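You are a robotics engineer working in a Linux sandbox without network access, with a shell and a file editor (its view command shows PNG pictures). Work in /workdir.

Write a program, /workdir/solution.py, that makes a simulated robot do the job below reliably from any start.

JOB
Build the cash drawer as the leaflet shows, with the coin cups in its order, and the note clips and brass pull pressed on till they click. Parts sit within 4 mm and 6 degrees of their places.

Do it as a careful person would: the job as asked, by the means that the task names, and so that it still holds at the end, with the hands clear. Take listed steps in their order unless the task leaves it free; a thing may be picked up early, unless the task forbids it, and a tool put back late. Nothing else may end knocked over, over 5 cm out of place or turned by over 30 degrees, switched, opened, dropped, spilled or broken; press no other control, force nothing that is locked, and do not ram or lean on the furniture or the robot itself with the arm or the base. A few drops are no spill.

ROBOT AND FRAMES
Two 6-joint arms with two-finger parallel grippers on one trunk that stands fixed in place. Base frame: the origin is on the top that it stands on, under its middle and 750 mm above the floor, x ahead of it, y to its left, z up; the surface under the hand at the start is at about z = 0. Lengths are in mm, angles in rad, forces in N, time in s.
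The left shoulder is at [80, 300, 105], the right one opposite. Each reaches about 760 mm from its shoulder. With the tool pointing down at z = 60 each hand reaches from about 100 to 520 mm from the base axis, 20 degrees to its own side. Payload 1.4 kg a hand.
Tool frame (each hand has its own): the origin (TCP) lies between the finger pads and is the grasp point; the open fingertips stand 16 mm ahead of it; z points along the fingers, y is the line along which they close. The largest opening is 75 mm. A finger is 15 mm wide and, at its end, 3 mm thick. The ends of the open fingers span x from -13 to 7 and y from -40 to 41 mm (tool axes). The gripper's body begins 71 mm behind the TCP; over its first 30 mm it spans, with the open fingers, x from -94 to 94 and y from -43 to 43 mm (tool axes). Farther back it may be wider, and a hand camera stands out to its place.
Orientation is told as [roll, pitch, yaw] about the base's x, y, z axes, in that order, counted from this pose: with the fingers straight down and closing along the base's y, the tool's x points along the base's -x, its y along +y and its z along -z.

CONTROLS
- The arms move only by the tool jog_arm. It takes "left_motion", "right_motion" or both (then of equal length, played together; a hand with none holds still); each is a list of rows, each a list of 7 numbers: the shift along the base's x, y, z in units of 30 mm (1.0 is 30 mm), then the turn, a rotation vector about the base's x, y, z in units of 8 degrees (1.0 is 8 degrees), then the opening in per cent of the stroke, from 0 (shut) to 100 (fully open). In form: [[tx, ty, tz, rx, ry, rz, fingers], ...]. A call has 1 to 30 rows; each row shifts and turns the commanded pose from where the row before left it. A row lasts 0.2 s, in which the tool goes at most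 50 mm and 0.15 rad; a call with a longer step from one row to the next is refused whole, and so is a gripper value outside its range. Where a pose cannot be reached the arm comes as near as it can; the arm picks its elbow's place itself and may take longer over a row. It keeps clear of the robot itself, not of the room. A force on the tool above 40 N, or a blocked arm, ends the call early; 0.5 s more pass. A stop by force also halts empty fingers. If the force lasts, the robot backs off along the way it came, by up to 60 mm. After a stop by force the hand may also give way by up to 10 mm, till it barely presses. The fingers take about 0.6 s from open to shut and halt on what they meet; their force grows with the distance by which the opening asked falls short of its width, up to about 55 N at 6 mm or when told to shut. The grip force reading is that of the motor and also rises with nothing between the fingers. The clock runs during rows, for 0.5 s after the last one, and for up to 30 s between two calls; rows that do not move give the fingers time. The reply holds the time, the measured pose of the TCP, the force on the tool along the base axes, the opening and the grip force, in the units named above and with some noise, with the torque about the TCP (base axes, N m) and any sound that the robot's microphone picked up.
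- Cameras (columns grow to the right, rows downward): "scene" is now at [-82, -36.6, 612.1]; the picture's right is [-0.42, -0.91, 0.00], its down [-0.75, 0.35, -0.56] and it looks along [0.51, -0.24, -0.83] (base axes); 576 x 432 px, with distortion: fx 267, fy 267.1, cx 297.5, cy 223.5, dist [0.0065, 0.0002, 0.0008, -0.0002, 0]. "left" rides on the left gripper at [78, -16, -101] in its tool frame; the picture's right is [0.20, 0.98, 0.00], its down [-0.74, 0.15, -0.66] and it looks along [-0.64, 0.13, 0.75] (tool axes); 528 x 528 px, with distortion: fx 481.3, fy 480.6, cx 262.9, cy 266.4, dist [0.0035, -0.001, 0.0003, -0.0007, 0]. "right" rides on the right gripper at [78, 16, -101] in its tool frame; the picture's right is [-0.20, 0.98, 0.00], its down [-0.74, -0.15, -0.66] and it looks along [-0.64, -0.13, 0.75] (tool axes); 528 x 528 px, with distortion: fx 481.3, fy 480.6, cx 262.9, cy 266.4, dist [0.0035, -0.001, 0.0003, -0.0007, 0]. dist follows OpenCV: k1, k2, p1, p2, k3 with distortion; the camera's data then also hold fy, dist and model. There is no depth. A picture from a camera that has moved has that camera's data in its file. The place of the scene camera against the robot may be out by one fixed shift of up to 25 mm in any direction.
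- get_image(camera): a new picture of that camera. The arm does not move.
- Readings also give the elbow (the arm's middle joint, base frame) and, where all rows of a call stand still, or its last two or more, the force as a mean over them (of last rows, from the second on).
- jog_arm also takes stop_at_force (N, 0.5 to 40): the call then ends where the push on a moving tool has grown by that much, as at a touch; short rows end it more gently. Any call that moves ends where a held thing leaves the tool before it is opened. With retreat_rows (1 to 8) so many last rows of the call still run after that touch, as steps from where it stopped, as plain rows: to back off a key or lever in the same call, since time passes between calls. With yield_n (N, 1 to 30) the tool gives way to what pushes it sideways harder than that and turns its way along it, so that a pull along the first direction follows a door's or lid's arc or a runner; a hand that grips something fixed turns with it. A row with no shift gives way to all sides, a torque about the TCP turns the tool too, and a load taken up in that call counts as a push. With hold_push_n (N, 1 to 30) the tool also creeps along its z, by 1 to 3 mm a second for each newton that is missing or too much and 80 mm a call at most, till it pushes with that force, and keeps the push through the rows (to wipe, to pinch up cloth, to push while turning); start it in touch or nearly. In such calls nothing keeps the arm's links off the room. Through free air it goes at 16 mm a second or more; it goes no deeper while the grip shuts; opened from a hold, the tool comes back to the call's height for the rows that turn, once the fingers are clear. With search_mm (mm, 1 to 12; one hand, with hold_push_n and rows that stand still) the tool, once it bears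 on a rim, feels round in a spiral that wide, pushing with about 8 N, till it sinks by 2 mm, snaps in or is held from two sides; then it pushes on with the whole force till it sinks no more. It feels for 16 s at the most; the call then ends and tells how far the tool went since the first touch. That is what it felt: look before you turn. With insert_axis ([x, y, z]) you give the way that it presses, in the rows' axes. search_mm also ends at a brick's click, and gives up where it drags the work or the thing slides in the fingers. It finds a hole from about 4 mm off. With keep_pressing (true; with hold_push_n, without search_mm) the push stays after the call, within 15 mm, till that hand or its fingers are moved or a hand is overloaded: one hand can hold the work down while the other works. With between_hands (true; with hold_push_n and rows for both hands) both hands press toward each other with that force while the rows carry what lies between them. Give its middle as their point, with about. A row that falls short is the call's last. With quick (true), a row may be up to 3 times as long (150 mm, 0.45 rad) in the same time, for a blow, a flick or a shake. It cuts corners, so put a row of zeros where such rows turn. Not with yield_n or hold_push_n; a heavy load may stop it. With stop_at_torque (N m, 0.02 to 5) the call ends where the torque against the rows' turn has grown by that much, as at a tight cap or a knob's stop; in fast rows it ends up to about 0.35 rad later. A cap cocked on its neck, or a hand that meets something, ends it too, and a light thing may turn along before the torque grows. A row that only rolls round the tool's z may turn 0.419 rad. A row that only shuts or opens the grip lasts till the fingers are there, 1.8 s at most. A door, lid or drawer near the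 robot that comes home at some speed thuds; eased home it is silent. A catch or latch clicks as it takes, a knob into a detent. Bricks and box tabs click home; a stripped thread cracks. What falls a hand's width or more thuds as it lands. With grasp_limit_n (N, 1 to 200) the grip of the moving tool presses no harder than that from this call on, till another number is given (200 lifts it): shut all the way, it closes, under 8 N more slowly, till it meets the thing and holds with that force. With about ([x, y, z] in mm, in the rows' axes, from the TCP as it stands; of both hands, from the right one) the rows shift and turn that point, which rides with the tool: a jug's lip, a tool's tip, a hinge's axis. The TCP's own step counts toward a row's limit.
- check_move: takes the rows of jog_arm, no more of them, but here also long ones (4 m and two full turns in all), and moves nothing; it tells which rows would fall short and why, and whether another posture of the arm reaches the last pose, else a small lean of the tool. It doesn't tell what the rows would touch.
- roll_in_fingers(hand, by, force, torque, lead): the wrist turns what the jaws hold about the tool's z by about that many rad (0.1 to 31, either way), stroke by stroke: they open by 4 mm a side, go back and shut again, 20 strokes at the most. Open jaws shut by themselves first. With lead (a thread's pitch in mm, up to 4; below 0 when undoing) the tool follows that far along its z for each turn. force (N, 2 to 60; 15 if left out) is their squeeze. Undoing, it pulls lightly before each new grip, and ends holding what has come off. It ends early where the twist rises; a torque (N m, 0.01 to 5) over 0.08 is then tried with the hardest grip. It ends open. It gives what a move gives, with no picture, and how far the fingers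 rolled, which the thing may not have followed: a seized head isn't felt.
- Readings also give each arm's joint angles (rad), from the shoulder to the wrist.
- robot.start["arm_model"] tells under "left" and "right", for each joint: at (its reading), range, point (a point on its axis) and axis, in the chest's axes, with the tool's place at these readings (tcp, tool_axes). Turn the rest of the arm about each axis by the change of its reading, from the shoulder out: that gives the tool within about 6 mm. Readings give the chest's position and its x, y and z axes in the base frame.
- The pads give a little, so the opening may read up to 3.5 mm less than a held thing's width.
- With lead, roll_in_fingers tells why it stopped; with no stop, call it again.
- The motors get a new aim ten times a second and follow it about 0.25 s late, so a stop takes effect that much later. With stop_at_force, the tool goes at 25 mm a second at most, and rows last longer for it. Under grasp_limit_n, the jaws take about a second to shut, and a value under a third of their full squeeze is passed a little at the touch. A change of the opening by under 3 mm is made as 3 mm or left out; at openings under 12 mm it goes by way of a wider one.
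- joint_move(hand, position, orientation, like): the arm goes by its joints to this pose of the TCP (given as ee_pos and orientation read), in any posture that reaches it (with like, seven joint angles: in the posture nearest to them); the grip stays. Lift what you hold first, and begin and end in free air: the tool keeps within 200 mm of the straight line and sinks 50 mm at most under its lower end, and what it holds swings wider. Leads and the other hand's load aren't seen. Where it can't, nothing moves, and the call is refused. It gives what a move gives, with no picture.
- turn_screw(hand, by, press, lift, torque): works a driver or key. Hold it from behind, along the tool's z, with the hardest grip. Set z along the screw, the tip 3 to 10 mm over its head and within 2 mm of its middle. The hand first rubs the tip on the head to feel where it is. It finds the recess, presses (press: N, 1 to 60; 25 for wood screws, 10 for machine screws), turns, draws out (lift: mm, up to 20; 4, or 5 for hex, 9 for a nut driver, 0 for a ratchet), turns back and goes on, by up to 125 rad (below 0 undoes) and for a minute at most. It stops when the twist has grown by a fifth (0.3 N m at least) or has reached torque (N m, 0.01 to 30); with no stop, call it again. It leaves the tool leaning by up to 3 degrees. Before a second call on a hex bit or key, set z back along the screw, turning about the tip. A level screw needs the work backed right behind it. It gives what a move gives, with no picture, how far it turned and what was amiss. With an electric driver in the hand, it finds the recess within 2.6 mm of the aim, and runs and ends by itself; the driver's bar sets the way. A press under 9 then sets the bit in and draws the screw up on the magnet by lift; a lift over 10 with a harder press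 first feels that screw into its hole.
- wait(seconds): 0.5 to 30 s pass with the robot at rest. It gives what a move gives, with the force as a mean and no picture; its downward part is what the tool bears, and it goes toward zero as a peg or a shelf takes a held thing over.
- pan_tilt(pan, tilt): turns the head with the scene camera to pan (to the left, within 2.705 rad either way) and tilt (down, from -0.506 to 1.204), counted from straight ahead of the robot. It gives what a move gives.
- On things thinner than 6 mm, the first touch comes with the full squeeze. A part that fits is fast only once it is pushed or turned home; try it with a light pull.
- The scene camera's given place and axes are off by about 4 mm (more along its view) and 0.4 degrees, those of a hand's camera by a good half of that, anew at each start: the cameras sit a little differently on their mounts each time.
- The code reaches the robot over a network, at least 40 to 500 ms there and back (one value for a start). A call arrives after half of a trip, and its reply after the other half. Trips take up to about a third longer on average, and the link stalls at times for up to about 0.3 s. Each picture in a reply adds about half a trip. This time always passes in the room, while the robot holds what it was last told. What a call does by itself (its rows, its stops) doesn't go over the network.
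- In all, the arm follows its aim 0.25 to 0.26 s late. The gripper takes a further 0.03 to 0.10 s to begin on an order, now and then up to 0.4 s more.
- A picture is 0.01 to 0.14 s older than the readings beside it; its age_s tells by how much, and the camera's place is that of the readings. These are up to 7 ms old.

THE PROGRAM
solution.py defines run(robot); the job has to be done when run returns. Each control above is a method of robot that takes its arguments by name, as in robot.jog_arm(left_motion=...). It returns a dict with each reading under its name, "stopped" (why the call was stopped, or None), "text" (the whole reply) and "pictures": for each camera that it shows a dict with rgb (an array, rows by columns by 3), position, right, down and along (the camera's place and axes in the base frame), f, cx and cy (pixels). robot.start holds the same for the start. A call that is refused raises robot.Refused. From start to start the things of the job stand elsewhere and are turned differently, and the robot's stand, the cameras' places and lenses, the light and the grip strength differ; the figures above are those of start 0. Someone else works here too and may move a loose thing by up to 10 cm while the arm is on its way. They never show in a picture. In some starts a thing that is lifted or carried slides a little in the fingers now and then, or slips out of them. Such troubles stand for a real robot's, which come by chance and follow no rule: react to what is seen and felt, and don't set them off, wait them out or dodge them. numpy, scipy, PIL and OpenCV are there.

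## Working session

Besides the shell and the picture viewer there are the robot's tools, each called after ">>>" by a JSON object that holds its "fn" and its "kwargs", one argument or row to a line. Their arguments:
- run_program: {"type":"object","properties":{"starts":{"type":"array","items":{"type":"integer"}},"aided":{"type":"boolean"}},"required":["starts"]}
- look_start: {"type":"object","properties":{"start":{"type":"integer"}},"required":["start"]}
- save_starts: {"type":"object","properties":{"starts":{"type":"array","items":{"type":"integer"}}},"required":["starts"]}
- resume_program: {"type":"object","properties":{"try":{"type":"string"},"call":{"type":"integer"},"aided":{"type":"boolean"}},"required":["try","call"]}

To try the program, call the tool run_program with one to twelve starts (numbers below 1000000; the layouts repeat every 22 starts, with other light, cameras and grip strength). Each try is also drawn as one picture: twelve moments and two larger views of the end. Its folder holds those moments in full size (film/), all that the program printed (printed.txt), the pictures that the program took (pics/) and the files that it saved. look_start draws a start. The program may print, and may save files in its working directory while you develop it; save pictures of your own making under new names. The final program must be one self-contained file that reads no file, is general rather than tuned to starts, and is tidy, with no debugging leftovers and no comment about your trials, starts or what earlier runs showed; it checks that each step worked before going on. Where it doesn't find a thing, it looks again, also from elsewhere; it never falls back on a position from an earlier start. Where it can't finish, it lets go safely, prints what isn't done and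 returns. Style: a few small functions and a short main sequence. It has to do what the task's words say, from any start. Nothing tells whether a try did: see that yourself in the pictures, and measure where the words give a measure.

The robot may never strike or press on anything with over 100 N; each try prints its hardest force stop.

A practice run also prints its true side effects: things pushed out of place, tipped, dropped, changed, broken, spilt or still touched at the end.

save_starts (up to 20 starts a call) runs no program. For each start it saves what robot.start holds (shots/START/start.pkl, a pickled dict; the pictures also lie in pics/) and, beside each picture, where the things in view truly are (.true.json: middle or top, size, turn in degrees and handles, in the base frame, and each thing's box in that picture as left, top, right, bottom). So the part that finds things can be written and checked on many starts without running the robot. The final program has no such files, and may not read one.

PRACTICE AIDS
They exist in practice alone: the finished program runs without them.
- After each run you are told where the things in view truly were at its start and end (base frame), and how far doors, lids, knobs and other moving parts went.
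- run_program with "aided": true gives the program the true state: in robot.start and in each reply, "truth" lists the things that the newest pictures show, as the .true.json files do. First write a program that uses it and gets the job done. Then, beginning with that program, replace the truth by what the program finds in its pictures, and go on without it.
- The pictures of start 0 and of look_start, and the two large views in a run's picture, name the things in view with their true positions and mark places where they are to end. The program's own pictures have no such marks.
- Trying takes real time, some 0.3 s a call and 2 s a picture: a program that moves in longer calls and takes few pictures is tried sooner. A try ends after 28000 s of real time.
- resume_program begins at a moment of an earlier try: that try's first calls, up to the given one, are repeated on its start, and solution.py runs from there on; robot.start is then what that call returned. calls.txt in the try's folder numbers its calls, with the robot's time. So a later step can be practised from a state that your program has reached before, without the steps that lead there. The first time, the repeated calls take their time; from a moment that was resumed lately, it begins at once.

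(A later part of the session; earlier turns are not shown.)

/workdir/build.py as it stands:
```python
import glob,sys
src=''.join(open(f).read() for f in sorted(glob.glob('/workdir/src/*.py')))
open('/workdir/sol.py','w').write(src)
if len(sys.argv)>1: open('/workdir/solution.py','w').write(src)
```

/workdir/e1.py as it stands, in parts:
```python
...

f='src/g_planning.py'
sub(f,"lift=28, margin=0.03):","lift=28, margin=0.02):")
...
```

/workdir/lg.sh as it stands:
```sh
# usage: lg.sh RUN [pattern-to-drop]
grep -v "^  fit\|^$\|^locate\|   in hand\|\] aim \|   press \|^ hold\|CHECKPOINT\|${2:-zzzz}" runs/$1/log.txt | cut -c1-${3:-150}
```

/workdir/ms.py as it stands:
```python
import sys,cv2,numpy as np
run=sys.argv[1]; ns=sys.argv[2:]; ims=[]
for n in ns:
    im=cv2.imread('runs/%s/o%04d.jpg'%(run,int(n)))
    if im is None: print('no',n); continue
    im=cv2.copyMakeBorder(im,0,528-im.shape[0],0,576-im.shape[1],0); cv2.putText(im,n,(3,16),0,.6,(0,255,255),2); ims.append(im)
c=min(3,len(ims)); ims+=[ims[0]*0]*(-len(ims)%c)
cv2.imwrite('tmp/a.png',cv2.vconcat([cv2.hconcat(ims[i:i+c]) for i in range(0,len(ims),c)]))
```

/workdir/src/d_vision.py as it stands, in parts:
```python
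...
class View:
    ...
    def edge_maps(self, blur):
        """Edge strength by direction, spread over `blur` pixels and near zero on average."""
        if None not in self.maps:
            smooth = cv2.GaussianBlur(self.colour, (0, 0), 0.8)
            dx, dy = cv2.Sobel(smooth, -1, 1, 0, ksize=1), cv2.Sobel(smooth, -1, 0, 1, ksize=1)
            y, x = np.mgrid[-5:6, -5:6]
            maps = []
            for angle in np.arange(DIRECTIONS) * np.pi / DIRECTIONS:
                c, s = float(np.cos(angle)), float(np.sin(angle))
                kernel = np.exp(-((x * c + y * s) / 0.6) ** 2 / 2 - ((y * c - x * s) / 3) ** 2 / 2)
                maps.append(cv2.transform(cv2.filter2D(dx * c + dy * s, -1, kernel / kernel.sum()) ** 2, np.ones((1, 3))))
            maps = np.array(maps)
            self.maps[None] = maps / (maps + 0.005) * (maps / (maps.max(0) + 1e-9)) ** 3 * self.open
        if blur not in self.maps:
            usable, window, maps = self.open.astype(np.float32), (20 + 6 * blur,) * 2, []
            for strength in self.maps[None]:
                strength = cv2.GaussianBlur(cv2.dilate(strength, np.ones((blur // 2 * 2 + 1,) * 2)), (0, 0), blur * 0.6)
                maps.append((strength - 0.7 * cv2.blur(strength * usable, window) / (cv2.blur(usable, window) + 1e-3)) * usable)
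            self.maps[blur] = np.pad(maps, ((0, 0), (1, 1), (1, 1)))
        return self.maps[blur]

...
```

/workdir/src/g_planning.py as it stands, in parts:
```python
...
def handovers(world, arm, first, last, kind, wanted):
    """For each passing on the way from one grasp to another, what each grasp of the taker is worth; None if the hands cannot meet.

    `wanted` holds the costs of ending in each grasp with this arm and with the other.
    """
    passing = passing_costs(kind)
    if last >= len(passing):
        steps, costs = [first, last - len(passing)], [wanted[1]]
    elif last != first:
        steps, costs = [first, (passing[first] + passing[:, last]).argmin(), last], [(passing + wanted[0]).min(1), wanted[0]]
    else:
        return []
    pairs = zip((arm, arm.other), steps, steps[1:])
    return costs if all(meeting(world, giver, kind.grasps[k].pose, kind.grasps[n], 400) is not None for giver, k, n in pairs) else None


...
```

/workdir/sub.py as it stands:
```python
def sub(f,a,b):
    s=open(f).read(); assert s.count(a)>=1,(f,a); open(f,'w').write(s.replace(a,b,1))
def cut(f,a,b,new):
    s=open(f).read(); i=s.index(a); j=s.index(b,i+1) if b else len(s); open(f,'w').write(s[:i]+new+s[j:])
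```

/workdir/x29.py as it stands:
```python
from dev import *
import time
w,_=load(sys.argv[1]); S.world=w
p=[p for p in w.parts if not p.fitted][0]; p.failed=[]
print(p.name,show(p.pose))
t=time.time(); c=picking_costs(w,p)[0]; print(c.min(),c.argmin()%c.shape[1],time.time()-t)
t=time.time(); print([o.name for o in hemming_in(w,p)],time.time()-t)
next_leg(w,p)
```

```bash
cd /workdir; cat > e.py <<'EOF'
from sub import *
sub('src/d_vision.py','self.maps[blur] = np.pad(maps, ((0, 0), (1, 1), (1, 1)))','self.maps[blur] = np.pad(maps, ((0, 0), (1, 1), (1, 1))).astype(np.float16)')
EOF
python e.py; python build.py; time python x33.py; sed -n '/^LEG divider  right grasp 308/,/^FOUND/p' runs/045_start12/log.txt | grep -v "  board \|^  fit" | cut -c1-170
```

```text
import 93 94
view 178 172
view 185 159
view 189 172
fallen 357 306
try 466 466
world 466 466
pickcost 466 466
change 466 466
holding 466 466
free 466 466
LEG divider  right grasp 162 w46 c4.0 tilt 15 skew 0 -> PASS PASS home tilt 90 32s
leg 466 466
LEG divider  right grasp 308 w34 c2.0 tilt 0 skew 0 -> PASS PASS home tilt 90 21s
   over [242] T(-3.7 -0.3 0.1|-0 t90) C(2.3 0.8)
 hold [245] width 32.9 (0.1 -0.5 0.6 | -0.05 0.17 -0.01)
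   in hand [247] (-0.6 0.1 -0.0 | 0.01 -0.43 -0.11) off (11.4 -306.2 13.8 | -90.06 0.42 -67.60) T(-3.8 -0.6 0.2|-1 t90) C(2.3 0.8)
PASS [247]
  meeting grasp 52 [ 0.93 -0.38  1.48  1.29  1.53  0.02]
   over [254] T(-2.2 0.7 -1.2|1 t90) C(2.3 0.8)
 hold [261] width 5.2 (-1.0 1.8 -0.1 | -0.13 -0.28 1.22)
   in hand [266] (1.4 0.1 -0.2 | 0.36 0.24 0.15) off (-115.3 169.7 312.9 | -88.32 -43.22 56.28) T(-4.0 -2.3 3.1|1 t89) C(2.3 0.8)
PASSED [266] [ 0.9  -0.39  1.22  1.51  1.47 -0.01] [ 0.84 -0.19  1.31  0.96  1.31  0.8 ]
PASS [266]
  meeting grasp 0 None
  meeting grasp 4 None
  meeting grasp 6 None
  meeting grasp 2 None
divider: the hands cannot meet
RECOVER [266] [('left', 5.2, True), ('right', 74.9, False)]
   in hand [276] (1.2 0.1 -0.3 | 0.26 0.09 0.06) off (-103.8 368.4 12.4 | 0.71 -1.40 56.37) T(3.1 1.1 6.6|0 t2) C(2.3 0.8)
locate divider [286]
 NOT CONFIRMED divider [290]
find divider [290]
 examine [248.62 139.73  26.4 ] [290]
FOUND divider [296] (224.2 158.5 4.7 | -90.03 -0.67 56.75)
real	0m54.516s
user	0m53.610s
sys	0m0.437s
```

```bash
cd /workdir; cat > e.py <<'EOF'
from sub import *
sub('src/g_planning.py','''        steps, costs = [first, (passing[first] + passing[:, last]).argmin(), last], [(passing + wanted[0]).min(1), wanted[0]]
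''','''        steps, costs = [first, (passing[first] + passing[:, last]).argmin(), last], [(passing + wanted[0]).min(1), wanted[0]]
        costs[0][steps[1]] = 0
''')
EOF
python e.py; python build.py; rm hook.py; python x29.py runs/044_start8/tr0163.pkl; cp -r src old/src_047
```

```text
back board (362.9 -512.5 28.9 | -0.15 -67.18 -0.52)
7.505458060125866 295 0.23223066329956055
[] 0.4462707042694092
LEG back board  right grasp 287 w52 c12.8 tilt 6 skew 0 -> PASS PASS home tilt 73 10s
```

>>> {"fn": "run_program", "kwargs": {
  "starts": [67,68,72,74,77,80,84,75,81,85,86],
  "aided": true
}}

```text
start 67: the program ran to its end; ended at 1136 s after 403 calls; force stops 0; side effects: none; picture: runs/047_start67/film.png
truly, at the start (base frame, mm): notched cross rail middle [346.0, -560.0, 23.0], turned -90.0 degrees; drawer divider middle [270.0, -560.0, 29.0], turned -90.0 degrees; drawer divider middle [308.0, -560.0, 29.0], turned -90.0 degrees; grooved back board middle [388.0, -560.0, 32.0], turned -90.0 degrees; oak drawer front middle [141.0, -439.0, 35.0], turned 95.0 degrees; coin cup middle [311.0, 138.0, 27.0], turned 168.0 degrees; coin cup middle [173.0, -68.0, 27.0], turned 92.0 degrees; coin cup middle [107.0, 131.0, 27.0], turned -140.0 degrees; coin cup middle [144.0, -199.0, 27.0], turned 61.0 degrees; coin cup middle [225.0, 77.0, 27.0], turned -93.0 degrees; coin cup middle [88.0, -64.0, 27.0], turned 94.0 degrees; note clip middle [426.0, 150.0, 34.0], turned -90.0 degrees; note clip middle [426.0, 100.0, 34.0], turned -90.0 degrees; note clip middle [330.0, -7.0, 13.0], turned 86.0 degrees; brass edge pull middle [238.0, 161.0, 9.0], turned 0.0 degrees; yellow plug middle [331.0, 280.0, 7.0], turned -90.0 degrees
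truly, at the end (base frame, mm): notched cross rail middle [296.0, -215.0, 25.0], turned -90.0 degrees; drawer divider middle [333.0, -261.0, 31.0], turned 0.0 degrees; drawer divider middle [333.0, -169.0, 31.0], turned 0.0 degrees; grooved back board middle [431.0, -215.0, 34.0], turned -90.0 degrees; oak drawer front middle [141.0, -439.0, 35.0], turned 95.0 degrees; coin cup middle [311.0, 138.0, 27.0], turned 168.0 degrees; coin cup middle [173.0, -68.0, 27.0], turned 92.0 degrees; coin cup middle [107.0, 131.0, 27.0], turned -140.0 degrees; coin cup middle [144.0, -199.0, 27.0], turned 61.0 degrees; coin cup middle [225.0, 77.0, 27.0], turned -93.0 degrees; coin cup middle [88.0, -64.0, 27.0], turned 94.0 degrees; note clip middle [426.0, 150.0, 34.0], turned -90.0 degrees; note clip middle [426.0, 100.0, 34.0], turned -90.0 degrees; note clip middle [330.0, -7.0, 13.0], turned 86.0 degrees; brass edge pull middle [238.0, 161.0, 9.0], turned 0.0 degrees; blue lead middle [238.0, 405.0, 3.0]
Not fitted: oak front, red cup, green cup, blue cup, yellow cup, black cup, white cup, note clip, note clip, note clip, brass pull
END t=1136 calls=403 real=2213 cpu=434 mem=596

start 68: the program ran to its end; ended at 1871 s after 778 calls; force stops 1, the hardest at 40 N; side effects: none; picture: runs/047_start68/film.png
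truly, at the start (base frame, mm): notched cross rail middle [296.0, -510.0, 23.0], turned -90.0 degrees; drawer divider middle [220.0, -510.0, 29.0], turned -90.0 degrees; drawer divider middle [258.0, -510.0, 29.0], turned -90.0 degrees; grooved back board middle [338.0, -510.0, 32.0], turned -90.0 degrees; oak drawer front middle [390.0, -510.0, 41.0], turned -90.0 degrees; coin cup middle [114.0, 41.0, 27.0], turned 51.0 degrees; coin cup middle [181.0, 185.0, 27.0], turned 17.0 degrees; coin cup middle [-13.0, 106.0, 27.0], turned -19.0 degrees; coin cup middle [69.0, -122.0, 27.0], turned -69.0 degrees; coin cup middle [282.0, 151.0, 27.0], turned -31.0 degrees; coin cup middle [240.0, 68.0, 27.0], turned -87.0 degrees; note clip middle [376.0, 200.0, 34.0], turned -90.0 degrees; note clip middle [376.0, 150.0, 34.0], turned -90.0 degrees; note clip middle [349.0, 34.0, 13.0], turned 72.0 degrees; brass edge pull middle [287.0, 258.0, 9.0], turned 177.0 degrees; yellow plug middle [290.0, 330.0, 7.0], turned -93.0 degrees
truly, at the end (base frame, mm): notched cross rail middle [246.0, -165.0, 25.0], turned -90.0 degrees; drawer divider middle [283.0, -211.0, 31.0], turned 0.0 degrees; drawer divider middle [282.0, -119.0, 31.0], turned 0.0 degrees; grooved back board middle [381.0, -164.0, 34.0], turned -90.0 degrees; oak drawer front middle [175.0, -165.0, 42.0], turned -90.0 degrees; coin cup middle [213.0, -51.0, 35.0], turned -90.0 degrees; coin cup middle [213.0, -93.0, 35.0], turned -89.0 degrees; coin cup middle [212.0, -142.0, 35.0], turned -90.0 degrees; coin cup middle [214.0, -187.0, 35.0], turned -90.0 degrees; coin cup middle [213.0, -235.0, 35.0], turned -89.0 degrees; coin cup middle [215.0, -279.0, 35.0], turned -90.0 degrees; note clip middle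 [376.0, 200.0, 34.0], turned -90.0 degrees; note clip middle [376.0, 150.0, 34.0], turned -90.0 degrees; note clip middle [404.0, 39.0, 8.0], turned 90.0 degrees; brass edge pull middle [287.0, 258.0, 9.0], turned 177.0 degrees; blue lead middle [188.0, 455.0, 3.0]
Not fitted: note clip, note clip, note clip, brass pull
END t=1871 calls=778 real=3058 cpu=446 mem=260

start 72: the program ran to its end; ended at 1780 s after 838 calls; force stops 0; side effects: none; picture: runs/047_start72/film.png
truly, at the start (base frame, mm): notched cross rail middle [346.0, -460.0, 23.0], turned -90.0 degrees; drawer divider middle [270.0, -460.0, 29.0], turned -90.0 degrees; drawer divider middle [308.0, -460.0, 29.0], turned -90.0 degrees; grooved back board middle [388.0, -460.0, 32.0], turned -90.0 degrees; oak drawer front middle [440.0, -460.0, 41.0], turned -90.0 degrees; coin cup middle [329.0, 237.0, 27.0], turned -95.0 degrees; coin cup middle [121.0, -117.0, 27.0], turned 5.0 degrees; coin cup middle [191.0, -136.0, 27.0], turned -175.0 degrees; coin cup middle [190.0, 246.0, 27.0], turned -63.0 degrees; coin cup middle [147.0, 73.0, 27.0], turned 141.0 degrees; coin cup middle [64.0, 143.0, 27.0], turned 180.0 degrees; note clip middle [239.0, 135.0, 13.0], turned -179.0 degrees; note clip middle [426.0, 200.0, 34.0], turned -90.0 degrees; note clip middle [426.0, 150.0, 34.0], turned -90.0 degrees; brass edge pull middle [409.0, 93.0, 23.0], turned -90.0 degrees; yellow plug middle [331.0, 300.0, 7.0], turned -90.0 degrees
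truly, at the end (base frame, mm): notched cross rail middle [296.0, -115.0, 25.0], turned -90.0 degrees; drawer divider middle [332.0, -161.0, 31.0], turned 0.0 degrees; drawer divider middle [332.0, -69.0, 31.0], turned 0.0 degrees; grooved back board middle [431.0, -115.0, 34.0], turned -90.0 degrees; oak drawer front middle [225.0, -115.0, 42.0], turned -90.0 degrees; coin cup middle [264.0, -1.0, 35.0], turned -90.0 degrees; coin cup middle [264.0, -43.0, 35.0], turned -90.0 degrees; coin cup middle [264.0, -93.0, 35.0], turned -90.0 degrees; coin cup middle [264.0, -138.0, 35.0], turned -90.0 degrees; coin cup middle [265.0, -186.0, 35.0], turned -90.0 degrees; coin cup middle [264.0, -229.0, 35.0], turned -90.0 degrees; note clip middle [392.0, -207.0, 44.0], turned -90.0 degrees; note clip middle [392.0, -115.0, 44.0], turned -90.0 degrees; note clip middle [392.0, -23.0, 44.0], turned -90.0 degrees; brass edge pull middle [218.0, -115.0, 65.0], turned -90.0 degrees; blue lead middle [238.0, 505.0, 3.0]
The cash drawer is built.
END t=1780 calls=838 real=3135 cpu=407 mem=260

start 74: the program ran to its end; ended at 1676 s after 777 calls; force stops 0; side effects: none; picture: runs/047_start74/film.png
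truly, at the start (base frame, mm): notched cross rail middle [346.0, -510.0, 23.0], turned -90.0 degrees; drawer divider middle [270.0, -510.0, 29.0], turned -90.0 degrees; drawer divider middle [308.0, -510.0, 29.0], turned -90.0 degrees; grooved back board middle [388.0, -510.0, 32.0], turned -90.0 degrees; oak drawer front middle [440.0, -510.0, 41.0], turned -90.0 degrees; coin cup middle [245.0, 202.0, 27.0], turned -26.0 degrees; coin cup middle [67.0, -90.0, 27.0], turned 28.0 degrees; coin cup middle [292.0, 47.0, 27.0], turned -84.0 degrees; coin cup middle [190.0, 51.0, 27.0], turned -116.0 degrees; coin cup middle [318.0, 121.0, 27.0], turned 10.0 degrees; coin cup middle [160.0, -40.0, 27.0], turned 150.0 degrees; note clip middle [135.0, 160.0, 13.0], turned 156.0 degrees; note clip middle [426.0, 150.0, 34.0], turned -90.0 degrees; note clip middle [426.0, 100.0, 34.0], turned -90.0 degrees; brass edge pull middle [409.0, 43.0, 23.0], turned -90.0 degrees; yellow plug middle [331.0, 330.0, 7.0], turned -90.0 degrees
truly, at the end (base frame, mm): notched cross rail middle [296.0, -165.0, 25.0], turned -90.0 degrees; drawer divider middle [332.0, -211.0, 31.0], turned 0.0 degrees; drawer divider middle [332.0, -119.0, 31.0], turned 0.0 degrees; grooved back board middle [431.0, -165.0, 34.0], turned -90.0 degrees; oak drawer front middle [225.0, -165.0, 42.0], turned -90.0 degrees; coin cup middle [265.0, -51.0, 35.0], turned -90.0 degrees; coin cup middle [265.0, -95.0, 35.0], turned -90.0 degrees; coin cup middle [264.0, -143.0, 35.0], turned -90.0 degrees; coin cup middle [265.0, -187.0, 35.0], turned -90.0 degrees; coin cup middle [265.0, -235.0, 35.0], turned -90.0 degrees; coin cup middle [265.0, -279.0, 35.0], turned -90.0 degrees; note clip middle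 [392.0, -257.0, 44.0], turned -90.0 degrees; note clip middle [392.0, -73.0, 44.0], turned -90.0 degrees; note clip middle [392.0, -165.0, 44.0], turned -90.0 degrees; brass edge pull middle [218.0, -165.0, 65.0], turned -90.0 degrees; blue lead middle [238.0, 455.0, 3.0]
The cash drawer is built.
END t=1676 calls=777 real=2991 cpu=380 mem=258

start 77: the program ran to its end; ended at 1846 s after 771 calls; force stops 0; side effects: none; picture: runs/047_start77/film.png
truly, at the start (base frame, mm): notched cross rail middle [346.0, -560.0, 23.0], turned -90.0 degrees; drawer divider middle [270.0, -560.0, 29.0], turned -90.0 degrees; drawer divider middle [308.0, -560.0, 29.0], turned -90.0 degrees; grooved back board middle [388.0, -560.0, 32.0], turned -90.0 degrees; oak drawer front middle [440.0, -560.0, 41.0], turned -90.0 degrees; coin cup middle [332.0, 127.0, 27.0], turned -116.0 degrees; coin cup middle [231.0, -8.0, 27.0], turned -26.0 degrees; coin cup middle [165.0, -136.0, 27.0], turned 60.0 degrees; coin cup middle [32.0, -95.0, 27.0], turned 46.0 degrees; coin cup middle [126.0, 3.0, 27.0], turned -119.0 degrees; coin cup middle [325.0, 7.0, 27.0], turned -107.0 degrees; note clip middle [442.0, 164.0, 33.0], turned -11.0 degrees; note clip middle [205.0, 108.0, 13.0], turned 151.0 degrees; note clip middle [426.0, 50.0, 34.0], turned -90.0 degrees; brass edge pull middle [409.0, -7.0, 23.0], turned -90.0 degrees; yellow plug middle [331.0, 280.0, 7.0], turned -90.0 degrees
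truly, at the end (base frame, mm): notched cross rail middle [296.0, -216.0, 25.0], turned -90.0 degrees; drawer divider middle [332.0, -261.0, 31.0], turned 0.0 degrees; drawer divider middle [332.0, -169.0, 31.0], turned 0.0 degrees; grooved back board middle [431.0, -215.0, 34.0], turned -90.0 degrees; oak drawer front middle [225.0, -216.0, 42.0], turned -90.0 degrees; coin cup middle [264.0, -101.0, 35.0], turned -90.0 degrees; coin cup middle [264.0, -145.0, 35.0], turned -90.0 degrees; coin cup middle [264.0, -193.0, 35.0], turned -90.0 degrees; coin cup middle [265.0, -238.0, 35.0], turned -90.0 degrees; coin cup middle [264.0, -288.0, 35.0], turned -91.0 degrees; coin cup middle [265.0, -330.0, 35.0], turned -90.0 degrees; note clip middle [392.0, -307.0, 44.0], turned -90.0 degrees; note clip middle [392.0, -215.0, 44.0], turned -90.0 degrees; note clip middle [392.0, -123.0, 44.0], turned -90.0 degrees; brass edge pull middle [218.0, -216.0, 65.0], turned -90.0 degrees; blue lead middle [238.0, 405.0, 3.0]
The cash drawer is built.
END t=1846 calls=771 real=3162 cpu=387 mem=256

start 80: the program ran to its end; ended at 1952 s after 868 calls; force stops 0; side effects: none; picture: runs/047_start80/film.png
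truly, at the start (base frame, mm): notched cross rail middle [346.0, -560.0, 23.0], turned -90.0 degrees; drawer divider middle [270.0, -560.0, 29.0], turned -90.0 degrees; drawer divider middle [308.0, -560.0, 29.0], turned -90.0 degrees; grooved back board middle [388.0, -560.0, 32.0], turned -90.0 degrees; oak drawer front middle [440.0, -560.0, 41.0], turned -90.0 degrees; coin cup middle [96.0, 94.0, 27.0], turned 99.0 degrees; coin cup middle [107.0, -14.0, 27.0], turned -43.0 degrees; coin cup middle [321.0, -9.0, 27.0], turned -89.0 degrees; coin cup middle [293.0, 146.0, 27.0], turned 99.0 degrees; coin cup middle [123.0, -176.0, 27.0], turned 33.0 degrees; coin cup middle [197.0, 16.0, 27.0], turned -78.0 degrees; note clip middle [426.0, 150.0, 34.0], turned -90.0 degrees; note clip middle [421.0, 30.0, 13.0], turned 23.0 degrees; note clip middle [303.0, 62.0, 13.0], turned 107.0 degrees; brass edge pull middle [363.0, 223.0, 14.0], turned 53.0 degrees; yellow plug middle [331.0, 280.0, 7.0], turned -90.0 degrees
truly, at the end (base frame, mm): notched cross rail middle [296.0, -216.0, 25.0], turned -90.0 degrees; drawer divider middle [332.0, -262.0, 31.0], turned 0.0 degrees; drawer divider middle [332.0, -169.0, 31.0], turned 0.0 degrees; grooved back board middle [431.0, -215.0, 34.0], turned -90.0 degrees; oak drawer front middle [225.0, -216.0, 42.0], turned -90.0 degrees; coin cup middle [264.0, -102.0, 35.0], turned -90.0 degrees; coin cup middle [263.0, -146.0, 35.0], turned -90.0 degrees; coin cup middle [264.0, -194.0, 35.0], turned -90.0 degrees; coin cup middle [264.0, -238.0, 35.0], turned -90.0 degrees; coin cup middle [264.0, -286.0, 35.0], turned -90.0 degrees; coin cup middle [264.0, -330.0, 35.0], turned -90.0 degrees; note clip middle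 [391.0, -123.0, 44.0], turned -90.0 degrees; note clip middle [392.0, -214.0, 44.0], turned -91.0 degrees; note clip middle [392.0, -307.0, 44.0], turned -90.0 degrees; brass edge pull middle [218.0, -216.0, 65.0], turned -90.0 degrees; blue lead middle [238.0, 405.0, 3.0]
The cash drawer is built.
END t=1952 calls=868 real=3386 cpu=448 mem=258

start 84: the program ran to its end; ended at 1893 s after 831 calls; force stops 0; side effects: none; picture: runs/047_start84/film.png
truly, at the start (base frame, mm): notched cross rail middle [346.0, -560.0, 23.0], turned -90.0 degrees; drawer divider middle [270.0, -560.0, 29.0], turned -90.0 degrees; drawer divider middle [308.0, -560.0, 29.0], turned -90.0 degrees; grooved back board middle [388.0, -560.0, 32.0], turned -90.0 degrees; oak drawer front middle [440.0, -560.0, 41.0], turned -90.0 degrees; coin cup middle [312.0, 105.0, 27.0], turned -48.0 degrees; coin cup middle [157.0, 166.0, 27.0], turned -93.0 degrees; coin cup middle [336.0, -12.0, 27.0], turned -93.0 degrees; coin cup middle [159.0, -307.0, 27.0], turned -127.0 degrees; coin cup middle [256.0, 8.0, 27.0], turned 179.0 degrees; coin cup middle [94.0, 46.0, 27.0], turned -166.0 degrees; note clip middle [398.0, 50.0, 13.0], turned 94.0 degrees; note clip middle [438.0, 145.0, 35.0], turned -38.0 degrees; note clip middle [112.0, -131.0, 13.0], turned 172.0 degrees; brass edge pull middle [409.0, -7.0, 23.0], turned -90.0 degrees; yellow plug middle [331.0, 280.0, 7.0], turned -90.0 degrees
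truly, at the end (base frame, mm): notched cross rail middle [296.0, -216.0, 25.0], turned -90.0 degrees; drawer divider middle [332.0, -262.0, 31.0], turned 0.0 degrees; drawer divider middle [332.0, -170.0, 31.0], turned 0.0 degrees; grooved back board middle [431.0, -216.0, 34.0], turned -90.0 degrees; oak drawer front middle [225.0, -215.0, 42.0], turned -90.0 degrees; coin cup middle [265.0, -101.0, 35.0], turned -90.0 degrees; coin cup middle [263.0, -146.0, 35.0], turned -90.0 degrees; coin cup middle [263.0, -194.0, 35.0], turned -90.0 degrees; coin cup middle [264.0, -235.0, 35.0], turned -90.0 degrees; coin cup middle [264.0, -287.0, 35.0], turned -90.0 degrees; coin cup middle [265.0, -329.0, 35.0], turned -90.0 degrees; note clip middle [392.0, -308.0, 44.0], turned -90.0 degrees; note clip middle [392.0, -124.0, 44.0], turned -90.0 degrees; note clip middle [392.0, -216.0, 44.0], turned -90.0 degrees; brass edge pull middle [218.0, -215.0, 65.0], turned -90.0 degrees; blue lead middle [238.0, 405.0, 3.0]
The cash drawer is built.
END t=1892 calls=831 real=3283 cpu=407 mem=258

start 75: the program ran to its end; ended at 1784 s after 795 calls; force stops 0; side effects: none; picture: runs/047_start75/film.png
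truly, at the start (base frame, mm): notched cross rail middle [346.0, -560.0, 23.0], turned -90.0 degrees; drawer divider middle [270.0, -560.0, 29.0], turned -90.0 degrees; drawer divider middle [308.0, -560.0, 29.0], turned -90.0 degrees; grooved back board middle [388.0, -560.0, 32.0], turned -90.0 degrees; oak drawer front middle [440.0, -560.0, 41.0], turned -90.0 degrees; coin cup middle [331.0, 141.0, 27.0], turned -34.0 degrees; coin cup middle [151.0, 82.0, 27.0], turned -2.0 degrees; coin cup middle [342.0, -7.0, 27.0], turned -2.0 degrees; coin cup middle [235.0, 136.0, 27.0], turned 40.0 degrees; coin cup middle [262.0, 53.0, 27.0], turned -103.0 degrees; coin cup middle [164.0, -207.0, 27.0], turned -122.0 degrees; note clip middle [426.0, 150.0, 34.0], turned -90.0 degrees; note clip middle [426.0, 100.0, 34.0], turned -90.0 degrees; note clip middle [426.0, 50.0, 34.0], turned -90.0 degrees; brass edge pull middle [167.0, -25.0, 9.0], turned -155.0 degrees; yellow plug middle [331.0, 280.0, 7.0], turned -90.0 degrees
truly, at the end (base frame, mm): notched cross rail middle [298.0, -216.0, 25.0], turned -90.0 degrees; drawer divider middle [333.0, -262.0, 31.0], turned 0.0 degrees; drawer divider middle [334.0, -170.0, 31.0], turned 0.0 degrees; grooved back board middle [432.0, -216.0, 34.0], turned -90.0 degrees; oak drawer front middle [227.0, -215.0, 42.0], turned -90.0 degrees; coin cup middle [266.0, -101.0, 35.0], turned -90.0 degrees; coin cup middle [266.0, -146.0, 35.0], turned -90.0 degrees; coin cup middle [266.0, -194.0, 35.0], turned -90.0 degrees; coin cup middle [266.0, -236.0, 35.0], turned -91.0 degrees; coin cup middle [265.0, -287.0, 35.0], turned -91.0 degrees; coin cup middle [265.0, -329.0, 35.0], turned -90.0 degrees; note clip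 middle [393.0, -215.0, 44.0], turned -90.0 degrees; note clip middle [393.0, -307.0, 44.0], turned -91.0 degrees; note clip middle [394.0, -123.0, 44.0], turned -91.0 degrees; brass edge pull middle [220.0, -215.0, 65.0], turned -90.0 degrees; blue lead middle [238.0, 405.0, 3.0]
The cash drawer is built.
END t=1784 calls=795 real=3083 cpu=400 mem=259

start 81: the program ran to its end; ended at 2128 s after 1082 calls; force stops 0; side effects: none; picture: runs/047_start81/film.png
truly, at the start (base frame, mm): notched cross rail middle [346.0, -510.0, 23.0], turned -90.0 degrees; drawer divider middle [270.0, -510.0, 29.0], turned -90.0 degrees; drawer divider middle [308.0, -510.0, 29.0], turned -90.0 degrees; grooved back board middle [388.0, -510.0, 32.0], turned -90.0 degrees; oak drawer front middle [440.0, -510.0, 41.0], turned -90.0 degrees; coin cup middle [264.0, 196.0, 27.0], turned 6.0 degrees; coin cup middle [231.0, 87.0, 27.0], turned 50.0 degrees; coin cup middle [148.0, -251.0, 27.0], turned -73.0 degrees; coin cup middle [143.0, 49.0, 27.0], turned 108.0 degrees; coin cup middle [324.0, 113.0, 27.0], turned -66.0 degrees; coin cup middle [135.0, -87.0, 27.0], turned 2.0 degrees; note clip middle [426.0, 200.0, 34.0], turned -90.0 degrees; note clip middle [426.0, 150.0, 34.0], turned -90.0 degrees; note clip middle [426.0, 100.0, 34.0], turned -90.0 degrees; brass edge pull middle [409.0, 43.0, 23.0], turned -90.0 degrees; yellow plug middle [331.0, 330.0, 7.0], turned -90.0 degrees
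truly, at the end (base frame, mm): notched cross rail middle [296.0, -165.0, 25.0], turned -90.0 degrees; drawer divider middle [333.0, -211.0, 31.0], turned 0.0 degrees; drawer divider middle [332.0, -119.0, 31.0], turned 0.0 degrees; grooved back board middle [431.0, -164.0, 34.0], turned -90.0 degrees; oak drawer front middle [225.0, -166.0, 42.0], turned -90.0 degrees; coin cup middle [264.0, -51.0, 35.0], turned -90.0 degrees; coin cup middle [265.0, -95.0, 35.0], turned -90.0 degrees; coin cup middle [264.0, -145.0, 35.0], turned -90.0 degrees; coin cup middle [264.0, -187.0, 35.0], turned -90.0 degrees; coin cup middle [265.0, -235.0, 35.0], turned -90.0 degrees; coin cup middle [265.0, -279.0, 35.0], turned -90.0 degrees; note clip middle [392.0, -72.0, 44.0], turned -90.0 degrees; note clip middle [392.0, -256.0, 44.0], turned -90.0 degrees; note clip middle [392.0, -165.0, 44.0], turned -89.0 degrees; brass edge pull middle [218.0, -166.0, 65.0], turned -90.0 degrees; blue lead middle [238.0, 455.0, 3.0]
The cash drawer is built.
END t=2128 calls=1082 real=3795 cpu=401 mem=265

start 85: the program ran to its end; ended at 1908 s after 763 calls; force stops 0; side effects: none; picture: runs/047_start85/film.png
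truly, at the start (base frame, mm): notched cross rail middle [346.0, -560.0, 23.0], turned -90.0 degrees; drawer divider middle [270.0, -560.0, 29.0], turned -90.0 degrees; drawer divider middle [308.0, -560.0, 29.0], turned -90.0 degrees; grooved back board middle [388.0, -560.0, 32.0], turned -90.0 degrees; oak drawer front middle [440.0, -560.0, 41.0], turned -90.0 degrees; coin cup middle [270.0, 148.0, 27.0], turned -109.0 degrees; coin cup middle [93.0, -65.0, 27.0], turned 140.0 degrees; coin cup middle [267.0, -15.0, 27.0], turned 25.0 degrees; coin cup middle [155.0, -232.0, 27.0], turned 103.0 degrees; coin cup middle [267.0, 58.0, 27.0], turned -96.0 degrees; coin cup middle [138.0, 27.0, 27.0], turned 154.0 degrees; note clip middle [426.0, 150.0, 34.0], turned -90.0 degrees; note clip middle [426.0, 100.0, 34.0], turned -90.0 degrees; note clip middle [426.0, 50.0, 34.0], turned -90.0 degrees; brass edge pull middle [409.0, -7.0, 23.0], turned -90.0 degrees; yellow plug middle [331.0, 280.0, 7.0], turned -90.0 degrees
truly, at the end (base frame, mm): notched cross rail middle [296.0, -214.0, 25.0], turned -90.0 degrees; drawer divider middle [332.0, -260.0, 31.0], turned 0.0 degrees; drawer divider middle [332.0, -168.0, 31.0], turned 0.0 degrees; grooved back board middle [431.0, -214.0, 34.0], turned -90.0 degrees; oak drawer front middle [225.0, -215.0, 42.0], turned -90.0 degrees; coin cup middle [264.0, -101.0, 35.0], turned -90.0 degrees; coin cup middle [265.0, -143.0, 35.0], turned -90.0 degrees; coin cup middle [265.0, -192.0, 35.0], turned -90.0 degrees; coin cup middle [265.0, -233.0, 35.0], turned -90.0 degrees; coin cup middle [264.0, -287.0, 35.0], turned -91.0 degrees; coin cup middle [265.0, -329.0, 35.0], turned -90.0 degrees; note clip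 middle [392.0, -214.0, 44.0], turned -90.0 degrees; note clip middle [392.0, -306.0, 44.0], turned -90.0 degrees; note clip middle [392.0, -123.0, 44.0], turned -89.0 degrees; brass edge pull middle [218.0, -215.0, 65.0], turned -90.0 degrees; blue lead middle [238.0, 405.0, 3.0]
The cash drawer is built.
END t=1907 calls=763 real=3255 cpu=351 mem=258

start 86: the program ran to its end; ended at 1949 s after 872 calls; force stops 0; side effects: none; picture: runs/047_start86/film.png
truly, at the start (base frame, mm): notched cross rail middle [346.0, -360.0, 23.0], turned -90.0 degrees; drawer divider middle [270.0, -360.0, 29.0], turned -90.0 degrees; drawer divider middle [308.0, -360.0, 29.0], turned -90.0 degrees; grooved back board middle [388.0, -360.0, 32.0], turned -90.0 degrees; oak drawer front middle [440.0, -360.0, 41.0], turned -90.0 degrees; coin cup middle [159.0, 271.0, 27.0], turned -76.0 degrees; coin cup middle [316.0, 295.0, 27.0], turned 174.0 degrees; coin cup middle [279.0, 209.0, 27.0], turned -106.0 degrees; coin cup middle [241.0, 291.0, 27.0], turned 0.0 degrees; coin cup middle [124.0, 97.0, 27.0], turned 180.0 degrees; coin cup middle [131.0, 10.0, 27.0], turned 49.0 degrees; note clip middle [426.0, 350.0, 34.0], turned -90.0 degrees; note clip middle [426.0, 300.0, 34.0], turned -90.0 degrees; note clip middle [426.0, 250.0, 34.0], turned -90.0 degrees; brass edge pull middle [409.0, 193.0, 23.0], turned -90.0 degrees; yellow plug middle [331.0, 400.0, 7.0], turned -90.0 degrees
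truly, at the end (base frame, mm): notched cross rail middle [296.0, -14.0, 25.0], turned -90.0 degrees; drawer divider middle [332.0, -60.0, 31.0], turned 0.0 degrees; drawer divider middle [332.0, 32.0, 31.0], turned 0.0 degrees; grooved back board middle [431.0, -15.0, 34.0], turned -90.0 degrees; oak drawer front middle [225.0, -15.0, 42.0], turned -90.0 degrees; coin cup middle [263.0, 99.0, 35.0], turned -90.0 degrees; coin cup middle [264.0, 57.0, 35.0], turned -90.0 degrees; coin cup middle [265.0, 8.0, 35.0], turned -90.0 degrees; coin cup middle [265.0, -33.0, 35.0], turned -90.0 degrees; coin cup middle [263.0, -84.0, 35.0], turned -90.0 degrees; coin cup middle [265.0, -129.0, 35.0], turned -90.0 degrees; note clip middle [392.0, 77.0, 44.0], turned -90.0 degrees; note clip middle [392.0, -15.0, 44.0], turned -90.0 degrees; note clip middle [392.0, -107.0, 44.0], turned -90.0 degrees; brass edge pull middle [218.0, -15.0, 65.0], turned -90.0 degrees; blue lead middle [238.0, 605.0, 3.0]
The cash drawer is built.
END t=1948 calls=872 real=3405 cpu=423 mem=259
```

```bash
cd /workdir; sh lg.sh 047_start67 "   step\|WORKED\|  weigh\|  board \|   over" 170 | head -120
```

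```text
  right b [-10.07   2.42  -4.73] d [ 0.58 -0.07 -0.85 -1.6   0.18 -1.47] k [ 0.15  0.76 -0.04 -0.39  0.34 -0.16] mount [ 2.39 -0.94 -0.34 -0.01 -0.02 -0.22]
  left b [ 6.85 -2.93  2.15] d [-0.39 -0.16  1.25  1.38  1.02 -1.82] k [ 0.17  0.34  0.26 -0.36  0.1  -0.27] mount [-0.12  1.04  0.3  -0.04 -0.08 -0.04]
 NOT CONFIRMED oak front [49]
 NOT CONFIRMED brass pull [53]
 NOT CONFIRMED note clip [57]
find oak front [61]
 examine [ 442.4  -557.21   41.23] [61]
 examine [ 450 -480   15] [69]
FOUND oak front [77] (552.0 -447.1 9.4 | -5.50 89.90 0.11)
find red cup [77]
 examine [102.54 135.72  15.  ] [81]
FOUND red cup [83] (97.5 130.7 -0.2 | -0.75 -0.13 -49.60)
find green cup [83]
 examine [ 140.79 -203.66   15.  ] [87]
FOUND green cup [92] (138.8 -199.7 -0.2 | 0.02 -0.08 151.38)
find blue cup [92]
 examine [227.38  77.34  15.  ] [97]
FOUND blue cup [99] (219.1 76.3 -0.3 | -0.35 -0.06 -2.18)
find yellow cup [99]
 examine [186.29 -73.36  15.  ] [103]
FOUND yellow cup [105] (167.7 -68.0 -0.8 | -0.40 0.02 -177.81)
find black cup [105]
 examine [ 88.22 -67.28  15.  ] [109]
FOUND black cup [111] (81.9 -64.2 -0.4 | -0.25 -0.56 -175.58)
find white cup [111]
 examine [310.66 143.11  15.  ] [115]
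FOUND white cup [117] (304.9 138.9 -0.2 | -0.36 -0.41 -101.99)
find note clip [117]
 examine [418.56  88.5   45.  ] [117]
 examine [364.75   9.51  15.  ] [133]
FOUND note clip [137] (365.4 4.8 12.8 | -89.97 0.02 -5.90)
find brass pull [137]
 examine [407.34  -5.4   21.55] [137]
 examine [230.55 162.3   15.  ] [146]
FOUND brass pull [150] (231.8 167.6 16.1 | 0.03 0.03 89.46)
LEG back board  right grasp 27 w12 c0.0 tilt 8 skew 0 -> home tilt 8 8s
 PLACED [191] True False (0.7 -0.5 0.6 | -0.05 0.00 -0.29) 1.6 T(1.0 0.2 -0.6|-0 t0) C(-2.8 -1.5)
LEG cross rail  right grasp 21 w6 c0.0 tilt 0 skew 0 -> home tilt 0 8s
 PLACED [228] True False (-0.1 0.4 0.1 | -0.03 -0.03 -0.03) 0.5 T(1.6 0.8 -0.1|-0 t0) C(-2.1 -2.0)
LEG divider  right grasp 12 w6 c0.0 tilt 0 skew 0 -> home tilt 0 7s
   peck [256] [-1.6  0. ]
 PLACED [279] True False (0.8 -0.5 -0.0 | 0.06 0.04 0.02) 1.0 T(2.2 1.9 0.0|-0 t0) C(-2.2 -1.4)
LEG divider  right grasp 12 w6 c0.0 tilt 0 skew 0 -> home tilt 0 1s
 PLACED [321] True False (0.8 -0.0 -0.4 | -0.00 0.12 0.14) 1.0 T(2.1 0.8 0.4|-0 t0) C(-2.5 -0.7)
oak front: no grasp gets at it
RECOVER [325] [('left', 74.9, False), ('right', 74.9, False)]
LOCATED oak front [327] (551.9 -446.2 6.5 | -7.15 87.96 -1.59)
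oak front: no grasp gets at it
RECOVER [331] [('left', 74.9, False), ('right', 74.9, False)]
LOCATED oak front [335] (553.0 -445.8 6.1 | -0.60 86.05 5.24)
oak front: no grasp gets at it
RECOVER [339] [('left', 74.9, False), ('right', 74.9, False)]
LOCATED oak front [341] (551.4 -447.4 10.9 | -5.37 81.76 -0.23)
oak front: no grasp gets at it
RECOVER [345] [('left', 74.9, False), ('right', 74.9, False)]
LOCATED oak front [347] (550.7 -447.5 12.7 | -1.65 80.14 3.92)
oak front: no grasp gets at it
RECOVER [351] [('left', 74.9, False), ('right', 74.9, False)]
LOCATED oak front [353] (550.3 -447.5 13.6 | -0.53 79.38 5.25)
oak front: no grasp gets at it
RECOVER [357] [('left', 74.9, False), ('right', 74.9, False)]
LOCATED oak front [359] (550.2 -447.5 14.0 | -0.61 78.82 5.12)
oak front: no grasp gets at it
RECOVER [363] [('left', 74.9, False), ('right', 74.9, False)]
LOCATED oak front [365] (550.2 -447.5 14.1 | -0.71 78.54 5.01)
oak front: no grasp gets at it
RECOVER [369] [('left', 74.9, False), ('right', 74.9, False)]
LOCATED oak front [371] (550.2 -447.5 14.2 | -0.77 78.31 4.95)
oak front: no grasp gets at it
RECOVER [375] [('left', 74.9, False), ('right', 74.9, False)]
LOCATED oak front [377] (550.3 -447.5 14.3 | -1.13 78.18 4.50)
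oak front: no grasp gets at it
RECOVER [381] [('left', 74.9, False), ('right', 74.9, False)]
LOCATED oak front [383] (550.2 -447.5 14.3 | -1.29 78.11 4.31)
oak front: no grasp gets at it
RECOVER [387] [('left', 74.9, False), ('right', 74.9, False)]
LOCATED oak front [389] (550.3 -447.5 14.3 | -1.65 78.06 3.87)
oak front: no grasp gets at it
RECOVER [393] [('left', 74.9, False), ('right', 74.9, False)]
LOCATED oak front [395] (550.4 -447.5 14.2 | -1.92 78.04 3.53)
oak front: no grasp gets at it
RECOVER [399] [('left', 74.9, False), ('right', 74.9, False)]
LOCATED oak front [401] (550.4 -447.6 14.2 | -2.10 77.97 3.30)
Stopped: the oak front cannot be fitted
Not fitted: oak front, red cup, green cup, blue cup, yellow cup, black cup, white cup, note clip, note clip, note clip, brass pull
END t=1136 calls=403 real=2213 cpu=434 mem=596
```

```bash
cd /workdir; sed -n '/FITTED.*cup/,$p' runs/047_start68/log.txt | awk '/LEG note/{f=1} f' | grep -v "^  fit\|^$\|stops so far: 1, the hardest at 40 N$" | cut -c1-220 | head -70
```

```text
LEG note clip  left grasp 22 w7 c0.0 tilt 15 skew 0 -> PASS home tilt 100 4s
   over [662] T(-1.1 6.9 0.3|22 t90) C(-50.4 -6.4)
 hold [665] width 6.7 (0.3 0.1 0.6 | 0.07 -0.13 0.32)
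   [666] stops so far: 1, the hardest at 40 N / stopped in row 5 (left hand): the force on the tool passed its limit at 40 N (the readings are from after the stop); the commanded pose is now the measured one
FOLLOW FAILED from [0.86 0.3  1.87 0.76 1.78 0.87] to [0.86 0.27 1.79 0.87 1.78 0.87] at [0.85 0.25 1.8  0.79 1.81 0.87] cmd [0.85 0.25 1.8  0.79 1.81 0.87] (316.2 25.3 55.8 | -177.48 19.65 -178.10)
note clip: the left arm was stopped: stopped in row 5 (left hand): the force on the tool passed its limit at 40 N (the readings are from after the stop); the commanded pose is now the measured one
RECOVER [666] [('left', 0.0, True), ('right', 75.0, False)]
FOLLOW FAILED from [0.85 0.25 1.8  0.79 1.81 0.87] to [0.85 0.25 1.8  0.79 1.81 0.87] at [0.85 0.25 1.8  0.79 1.81 0.87] cmd [0.85 0.25 1.8  0.79 1.81 0.87] (316.3 25.4 55.8 | -177.48 19.65 -178.10)
locate note clip [671]
 NOT CONFIRMED note clip [675]
find note clip [675]
 examine [371.1   21.32  45.  ] [675]
  weigh 677 0.81/43 score 31 rival 10 (447.4 31.7 19.5 | 177.85 -40.76 1.40) 
  weigh 679 0.82/58 score 31 rival -7 (446.5 30.7 16.7 | 179.14 -39.97 0.22) 
FOUND note clip [679] (446.2 31.8 19.2 | 179.95 -39.42 -0.41)
LOCATED note clip [679] (446.2 31.8 19.2 | 179.95 -39.42 -0.41)
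note clip: no grasp gets at it
RECOVER [684] [('left', 75.0, False), ('right', 75.0, False)]
locate note clip [684]
LOCATED note clip [687] (446.1 31.8 19.6 | 179.97 -39.36 -0.47)
note clip: no grasp gets at it
RECOVER [692] [('left', 75.0, False), ('right', 75.0, False)]
locate note clip [692]
LOCATED note clip [695] (446.0 32.2 19.9 | 179.96 -39.40 -0.39)
note clip: no grasp gets at it
RECOVER [700] [('left', 75.0, False), ('right', 75.0, False)]
locate note clip [700]
LOCATED note clip [703] (446.0 32.3 20.0 | 179.94 -39.43 -0.33)
note clip: no grasp gets at it
RECOVER [708] [('left', 75.0, False), ('right', 75.0, False)]
locate note clip [708]
LOCATED note clip [711] (446.0 32.4 20.1 | 179.93 -39.46 -0.29)
note clip: no grasp gets at it
RECOVER [716] [('left', 75.0, False), ('right', 75.0, False)]
locate note clip [716]
LOCATED note clip [719] (446.1 32.5 20.1 | 179.91 -39.48 -0.26)
note clip: no grasp gets at it
RECOVER [724] [('left', 75.0, False), ('right', 75.0, False)]
locate note clip [724]
LOCATED note clip [727] (446.1 32.5 20.1 | 179.91 -39.49 -0.25)
note clip: no grasp gets at it
RECOVER [732] [('left', 75.0, False), ('right', 75.0, False)]
locate note clip [732]
LOCATED note clip [735] (446.0 32.5 20.1 | 179.91 -39.50 -0.24)
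note clip: no grasp gets at it
RECOVER [740] [('left', 75.0, False), ('right', 75.0, False)]
locate note clip [740]
LOCATED note clip [743] (446.0 32.5 20.1 | 179.91 -39.51 -0.23)
note clip: no grasp gets at it
RECOVER [748] [('left', 75.0, False), ('right', 75.0, False)]
locate note clip [748]
LOCATED note clip [751] (446.0 32.5 20.1 | 179.91 -39.51 -0.23)
note clip: no grasp gets at it
RECOVER [756] [('left', 75.0, False), ('right', 75.0, False)]
locate note clip [756]
LOCATED note clip [759] (446.0 32.5 20.1 | 179.90 -39.52 -0.22)
note clip: no grasp gets at it
RECOVER [764] [('left', 75.0, False), ('right', 75.0, False)]
locate note clip [764]
LOCATED note clip [767] (446.0 32.6 20.1 | 179.90 -39.52 -0.21)
note clip: no grasp gets at it
RECOVER [772] [('left', 75.0, False), ('right', 75.0, False)]
locate note clip [772]
LOCATED note clip [775] (446.0 32.6 20.1 | 179.90 -39.52 -0.20)
Stopped: the note clip cannot be fitted
Not fitted: note clip, note clip, note clip, brass pull
END t=1871 calls=778 real=3058 cpu=446 mem=260
```

```bash
cd /workdir; sed -n '/^find oak front/,/^FOUND oak/p' runs/047_start67/log.txt | cut -c1-150; python ms.py 047_start67 63 65 67 71 75 77; cp tmp/a.png tmp/b.png; ls runs/047_start68/o06[5-9]*; python ms.py 047_start68 660 662 673 677 679 687
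```

```text
find oak front [61]
 examine [ 442.4  -557.21   41.23] [61]
  fit 63 cam 0.2mm 0.64deg 2.1s rack 0.76/126, back bo 0.82/98, cross r 0.85/37, divider 0.80/68, divider 0.72/16
  fit 65 cam 0.8mm 0.49deg 2.0s rack 0.74/101, back bo 0.82/151, cross r 0.84/85, divider 0.78/39
  fit 67 cam 1.2mm 0.42deg 1.8s rack 0.74/101, back bo 0.76/74, cross r 0.83/87, divider 0.67/34
  fit 69 cam 2.1mm 0.41deg 1.4s jig 0.79/6, rack 0.69/44, back bo 0.80/110, cross r 0.83/67, divider 0.77/51
 examine [ 450 -480   15] [69]
  fit 71 cam 2.4mm 0.36deg 1.4s jig 0.69/21, case 0.79/29, rack 0.81/93, back bo 0.82/78, cross r 0.83/62, divider 0.66/17
  fit 73 cam 1.5mm 0.30deg 1.6s jig 0.76/19, case 0.56/4, rack 0.73/86, back bo 0.79/74, cross r 0.83/32
  fit 75 cam 0.9mm 0.27deg 1.1s case 0.72/61, rack 0.73/108, back bo 0.83/138, cross r 0.84/82, divider 0.75/35
  fit 77 cam 1.2mm 0.19deg 1.1s jig 0.78/15, case 0.79/52, rack 0.77/118, back bo 0.83/104, cross r 0.85/73, divider 0.75/56, divider 0.76/43
  board 4 views 0.77/202 score 65 (550.8 -447.5 13.6 | 5.16 85.55 11.06)
FOUND oak front [77] (552.0 -447.1 9.4 | -5.50 89.90 0.11)
runs/047_start68/o0653.jpg
runs/047_start68/o0657.jpg
runs/047_start68/o0660.jpg
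runs/047_start68/o0662.jpg
runs/047_start68/o0673.jpg
runs/047_start68/o0675.jpg
runs/047_start68/o0677.jpg
runs/047_start68/o0679.jpg
runs/047_start68/o0684.jpg
runs/047_start68/o0687.jpg
runs/047_start68/o0692.jpg
runs/047_start68/o0695.jpg
```

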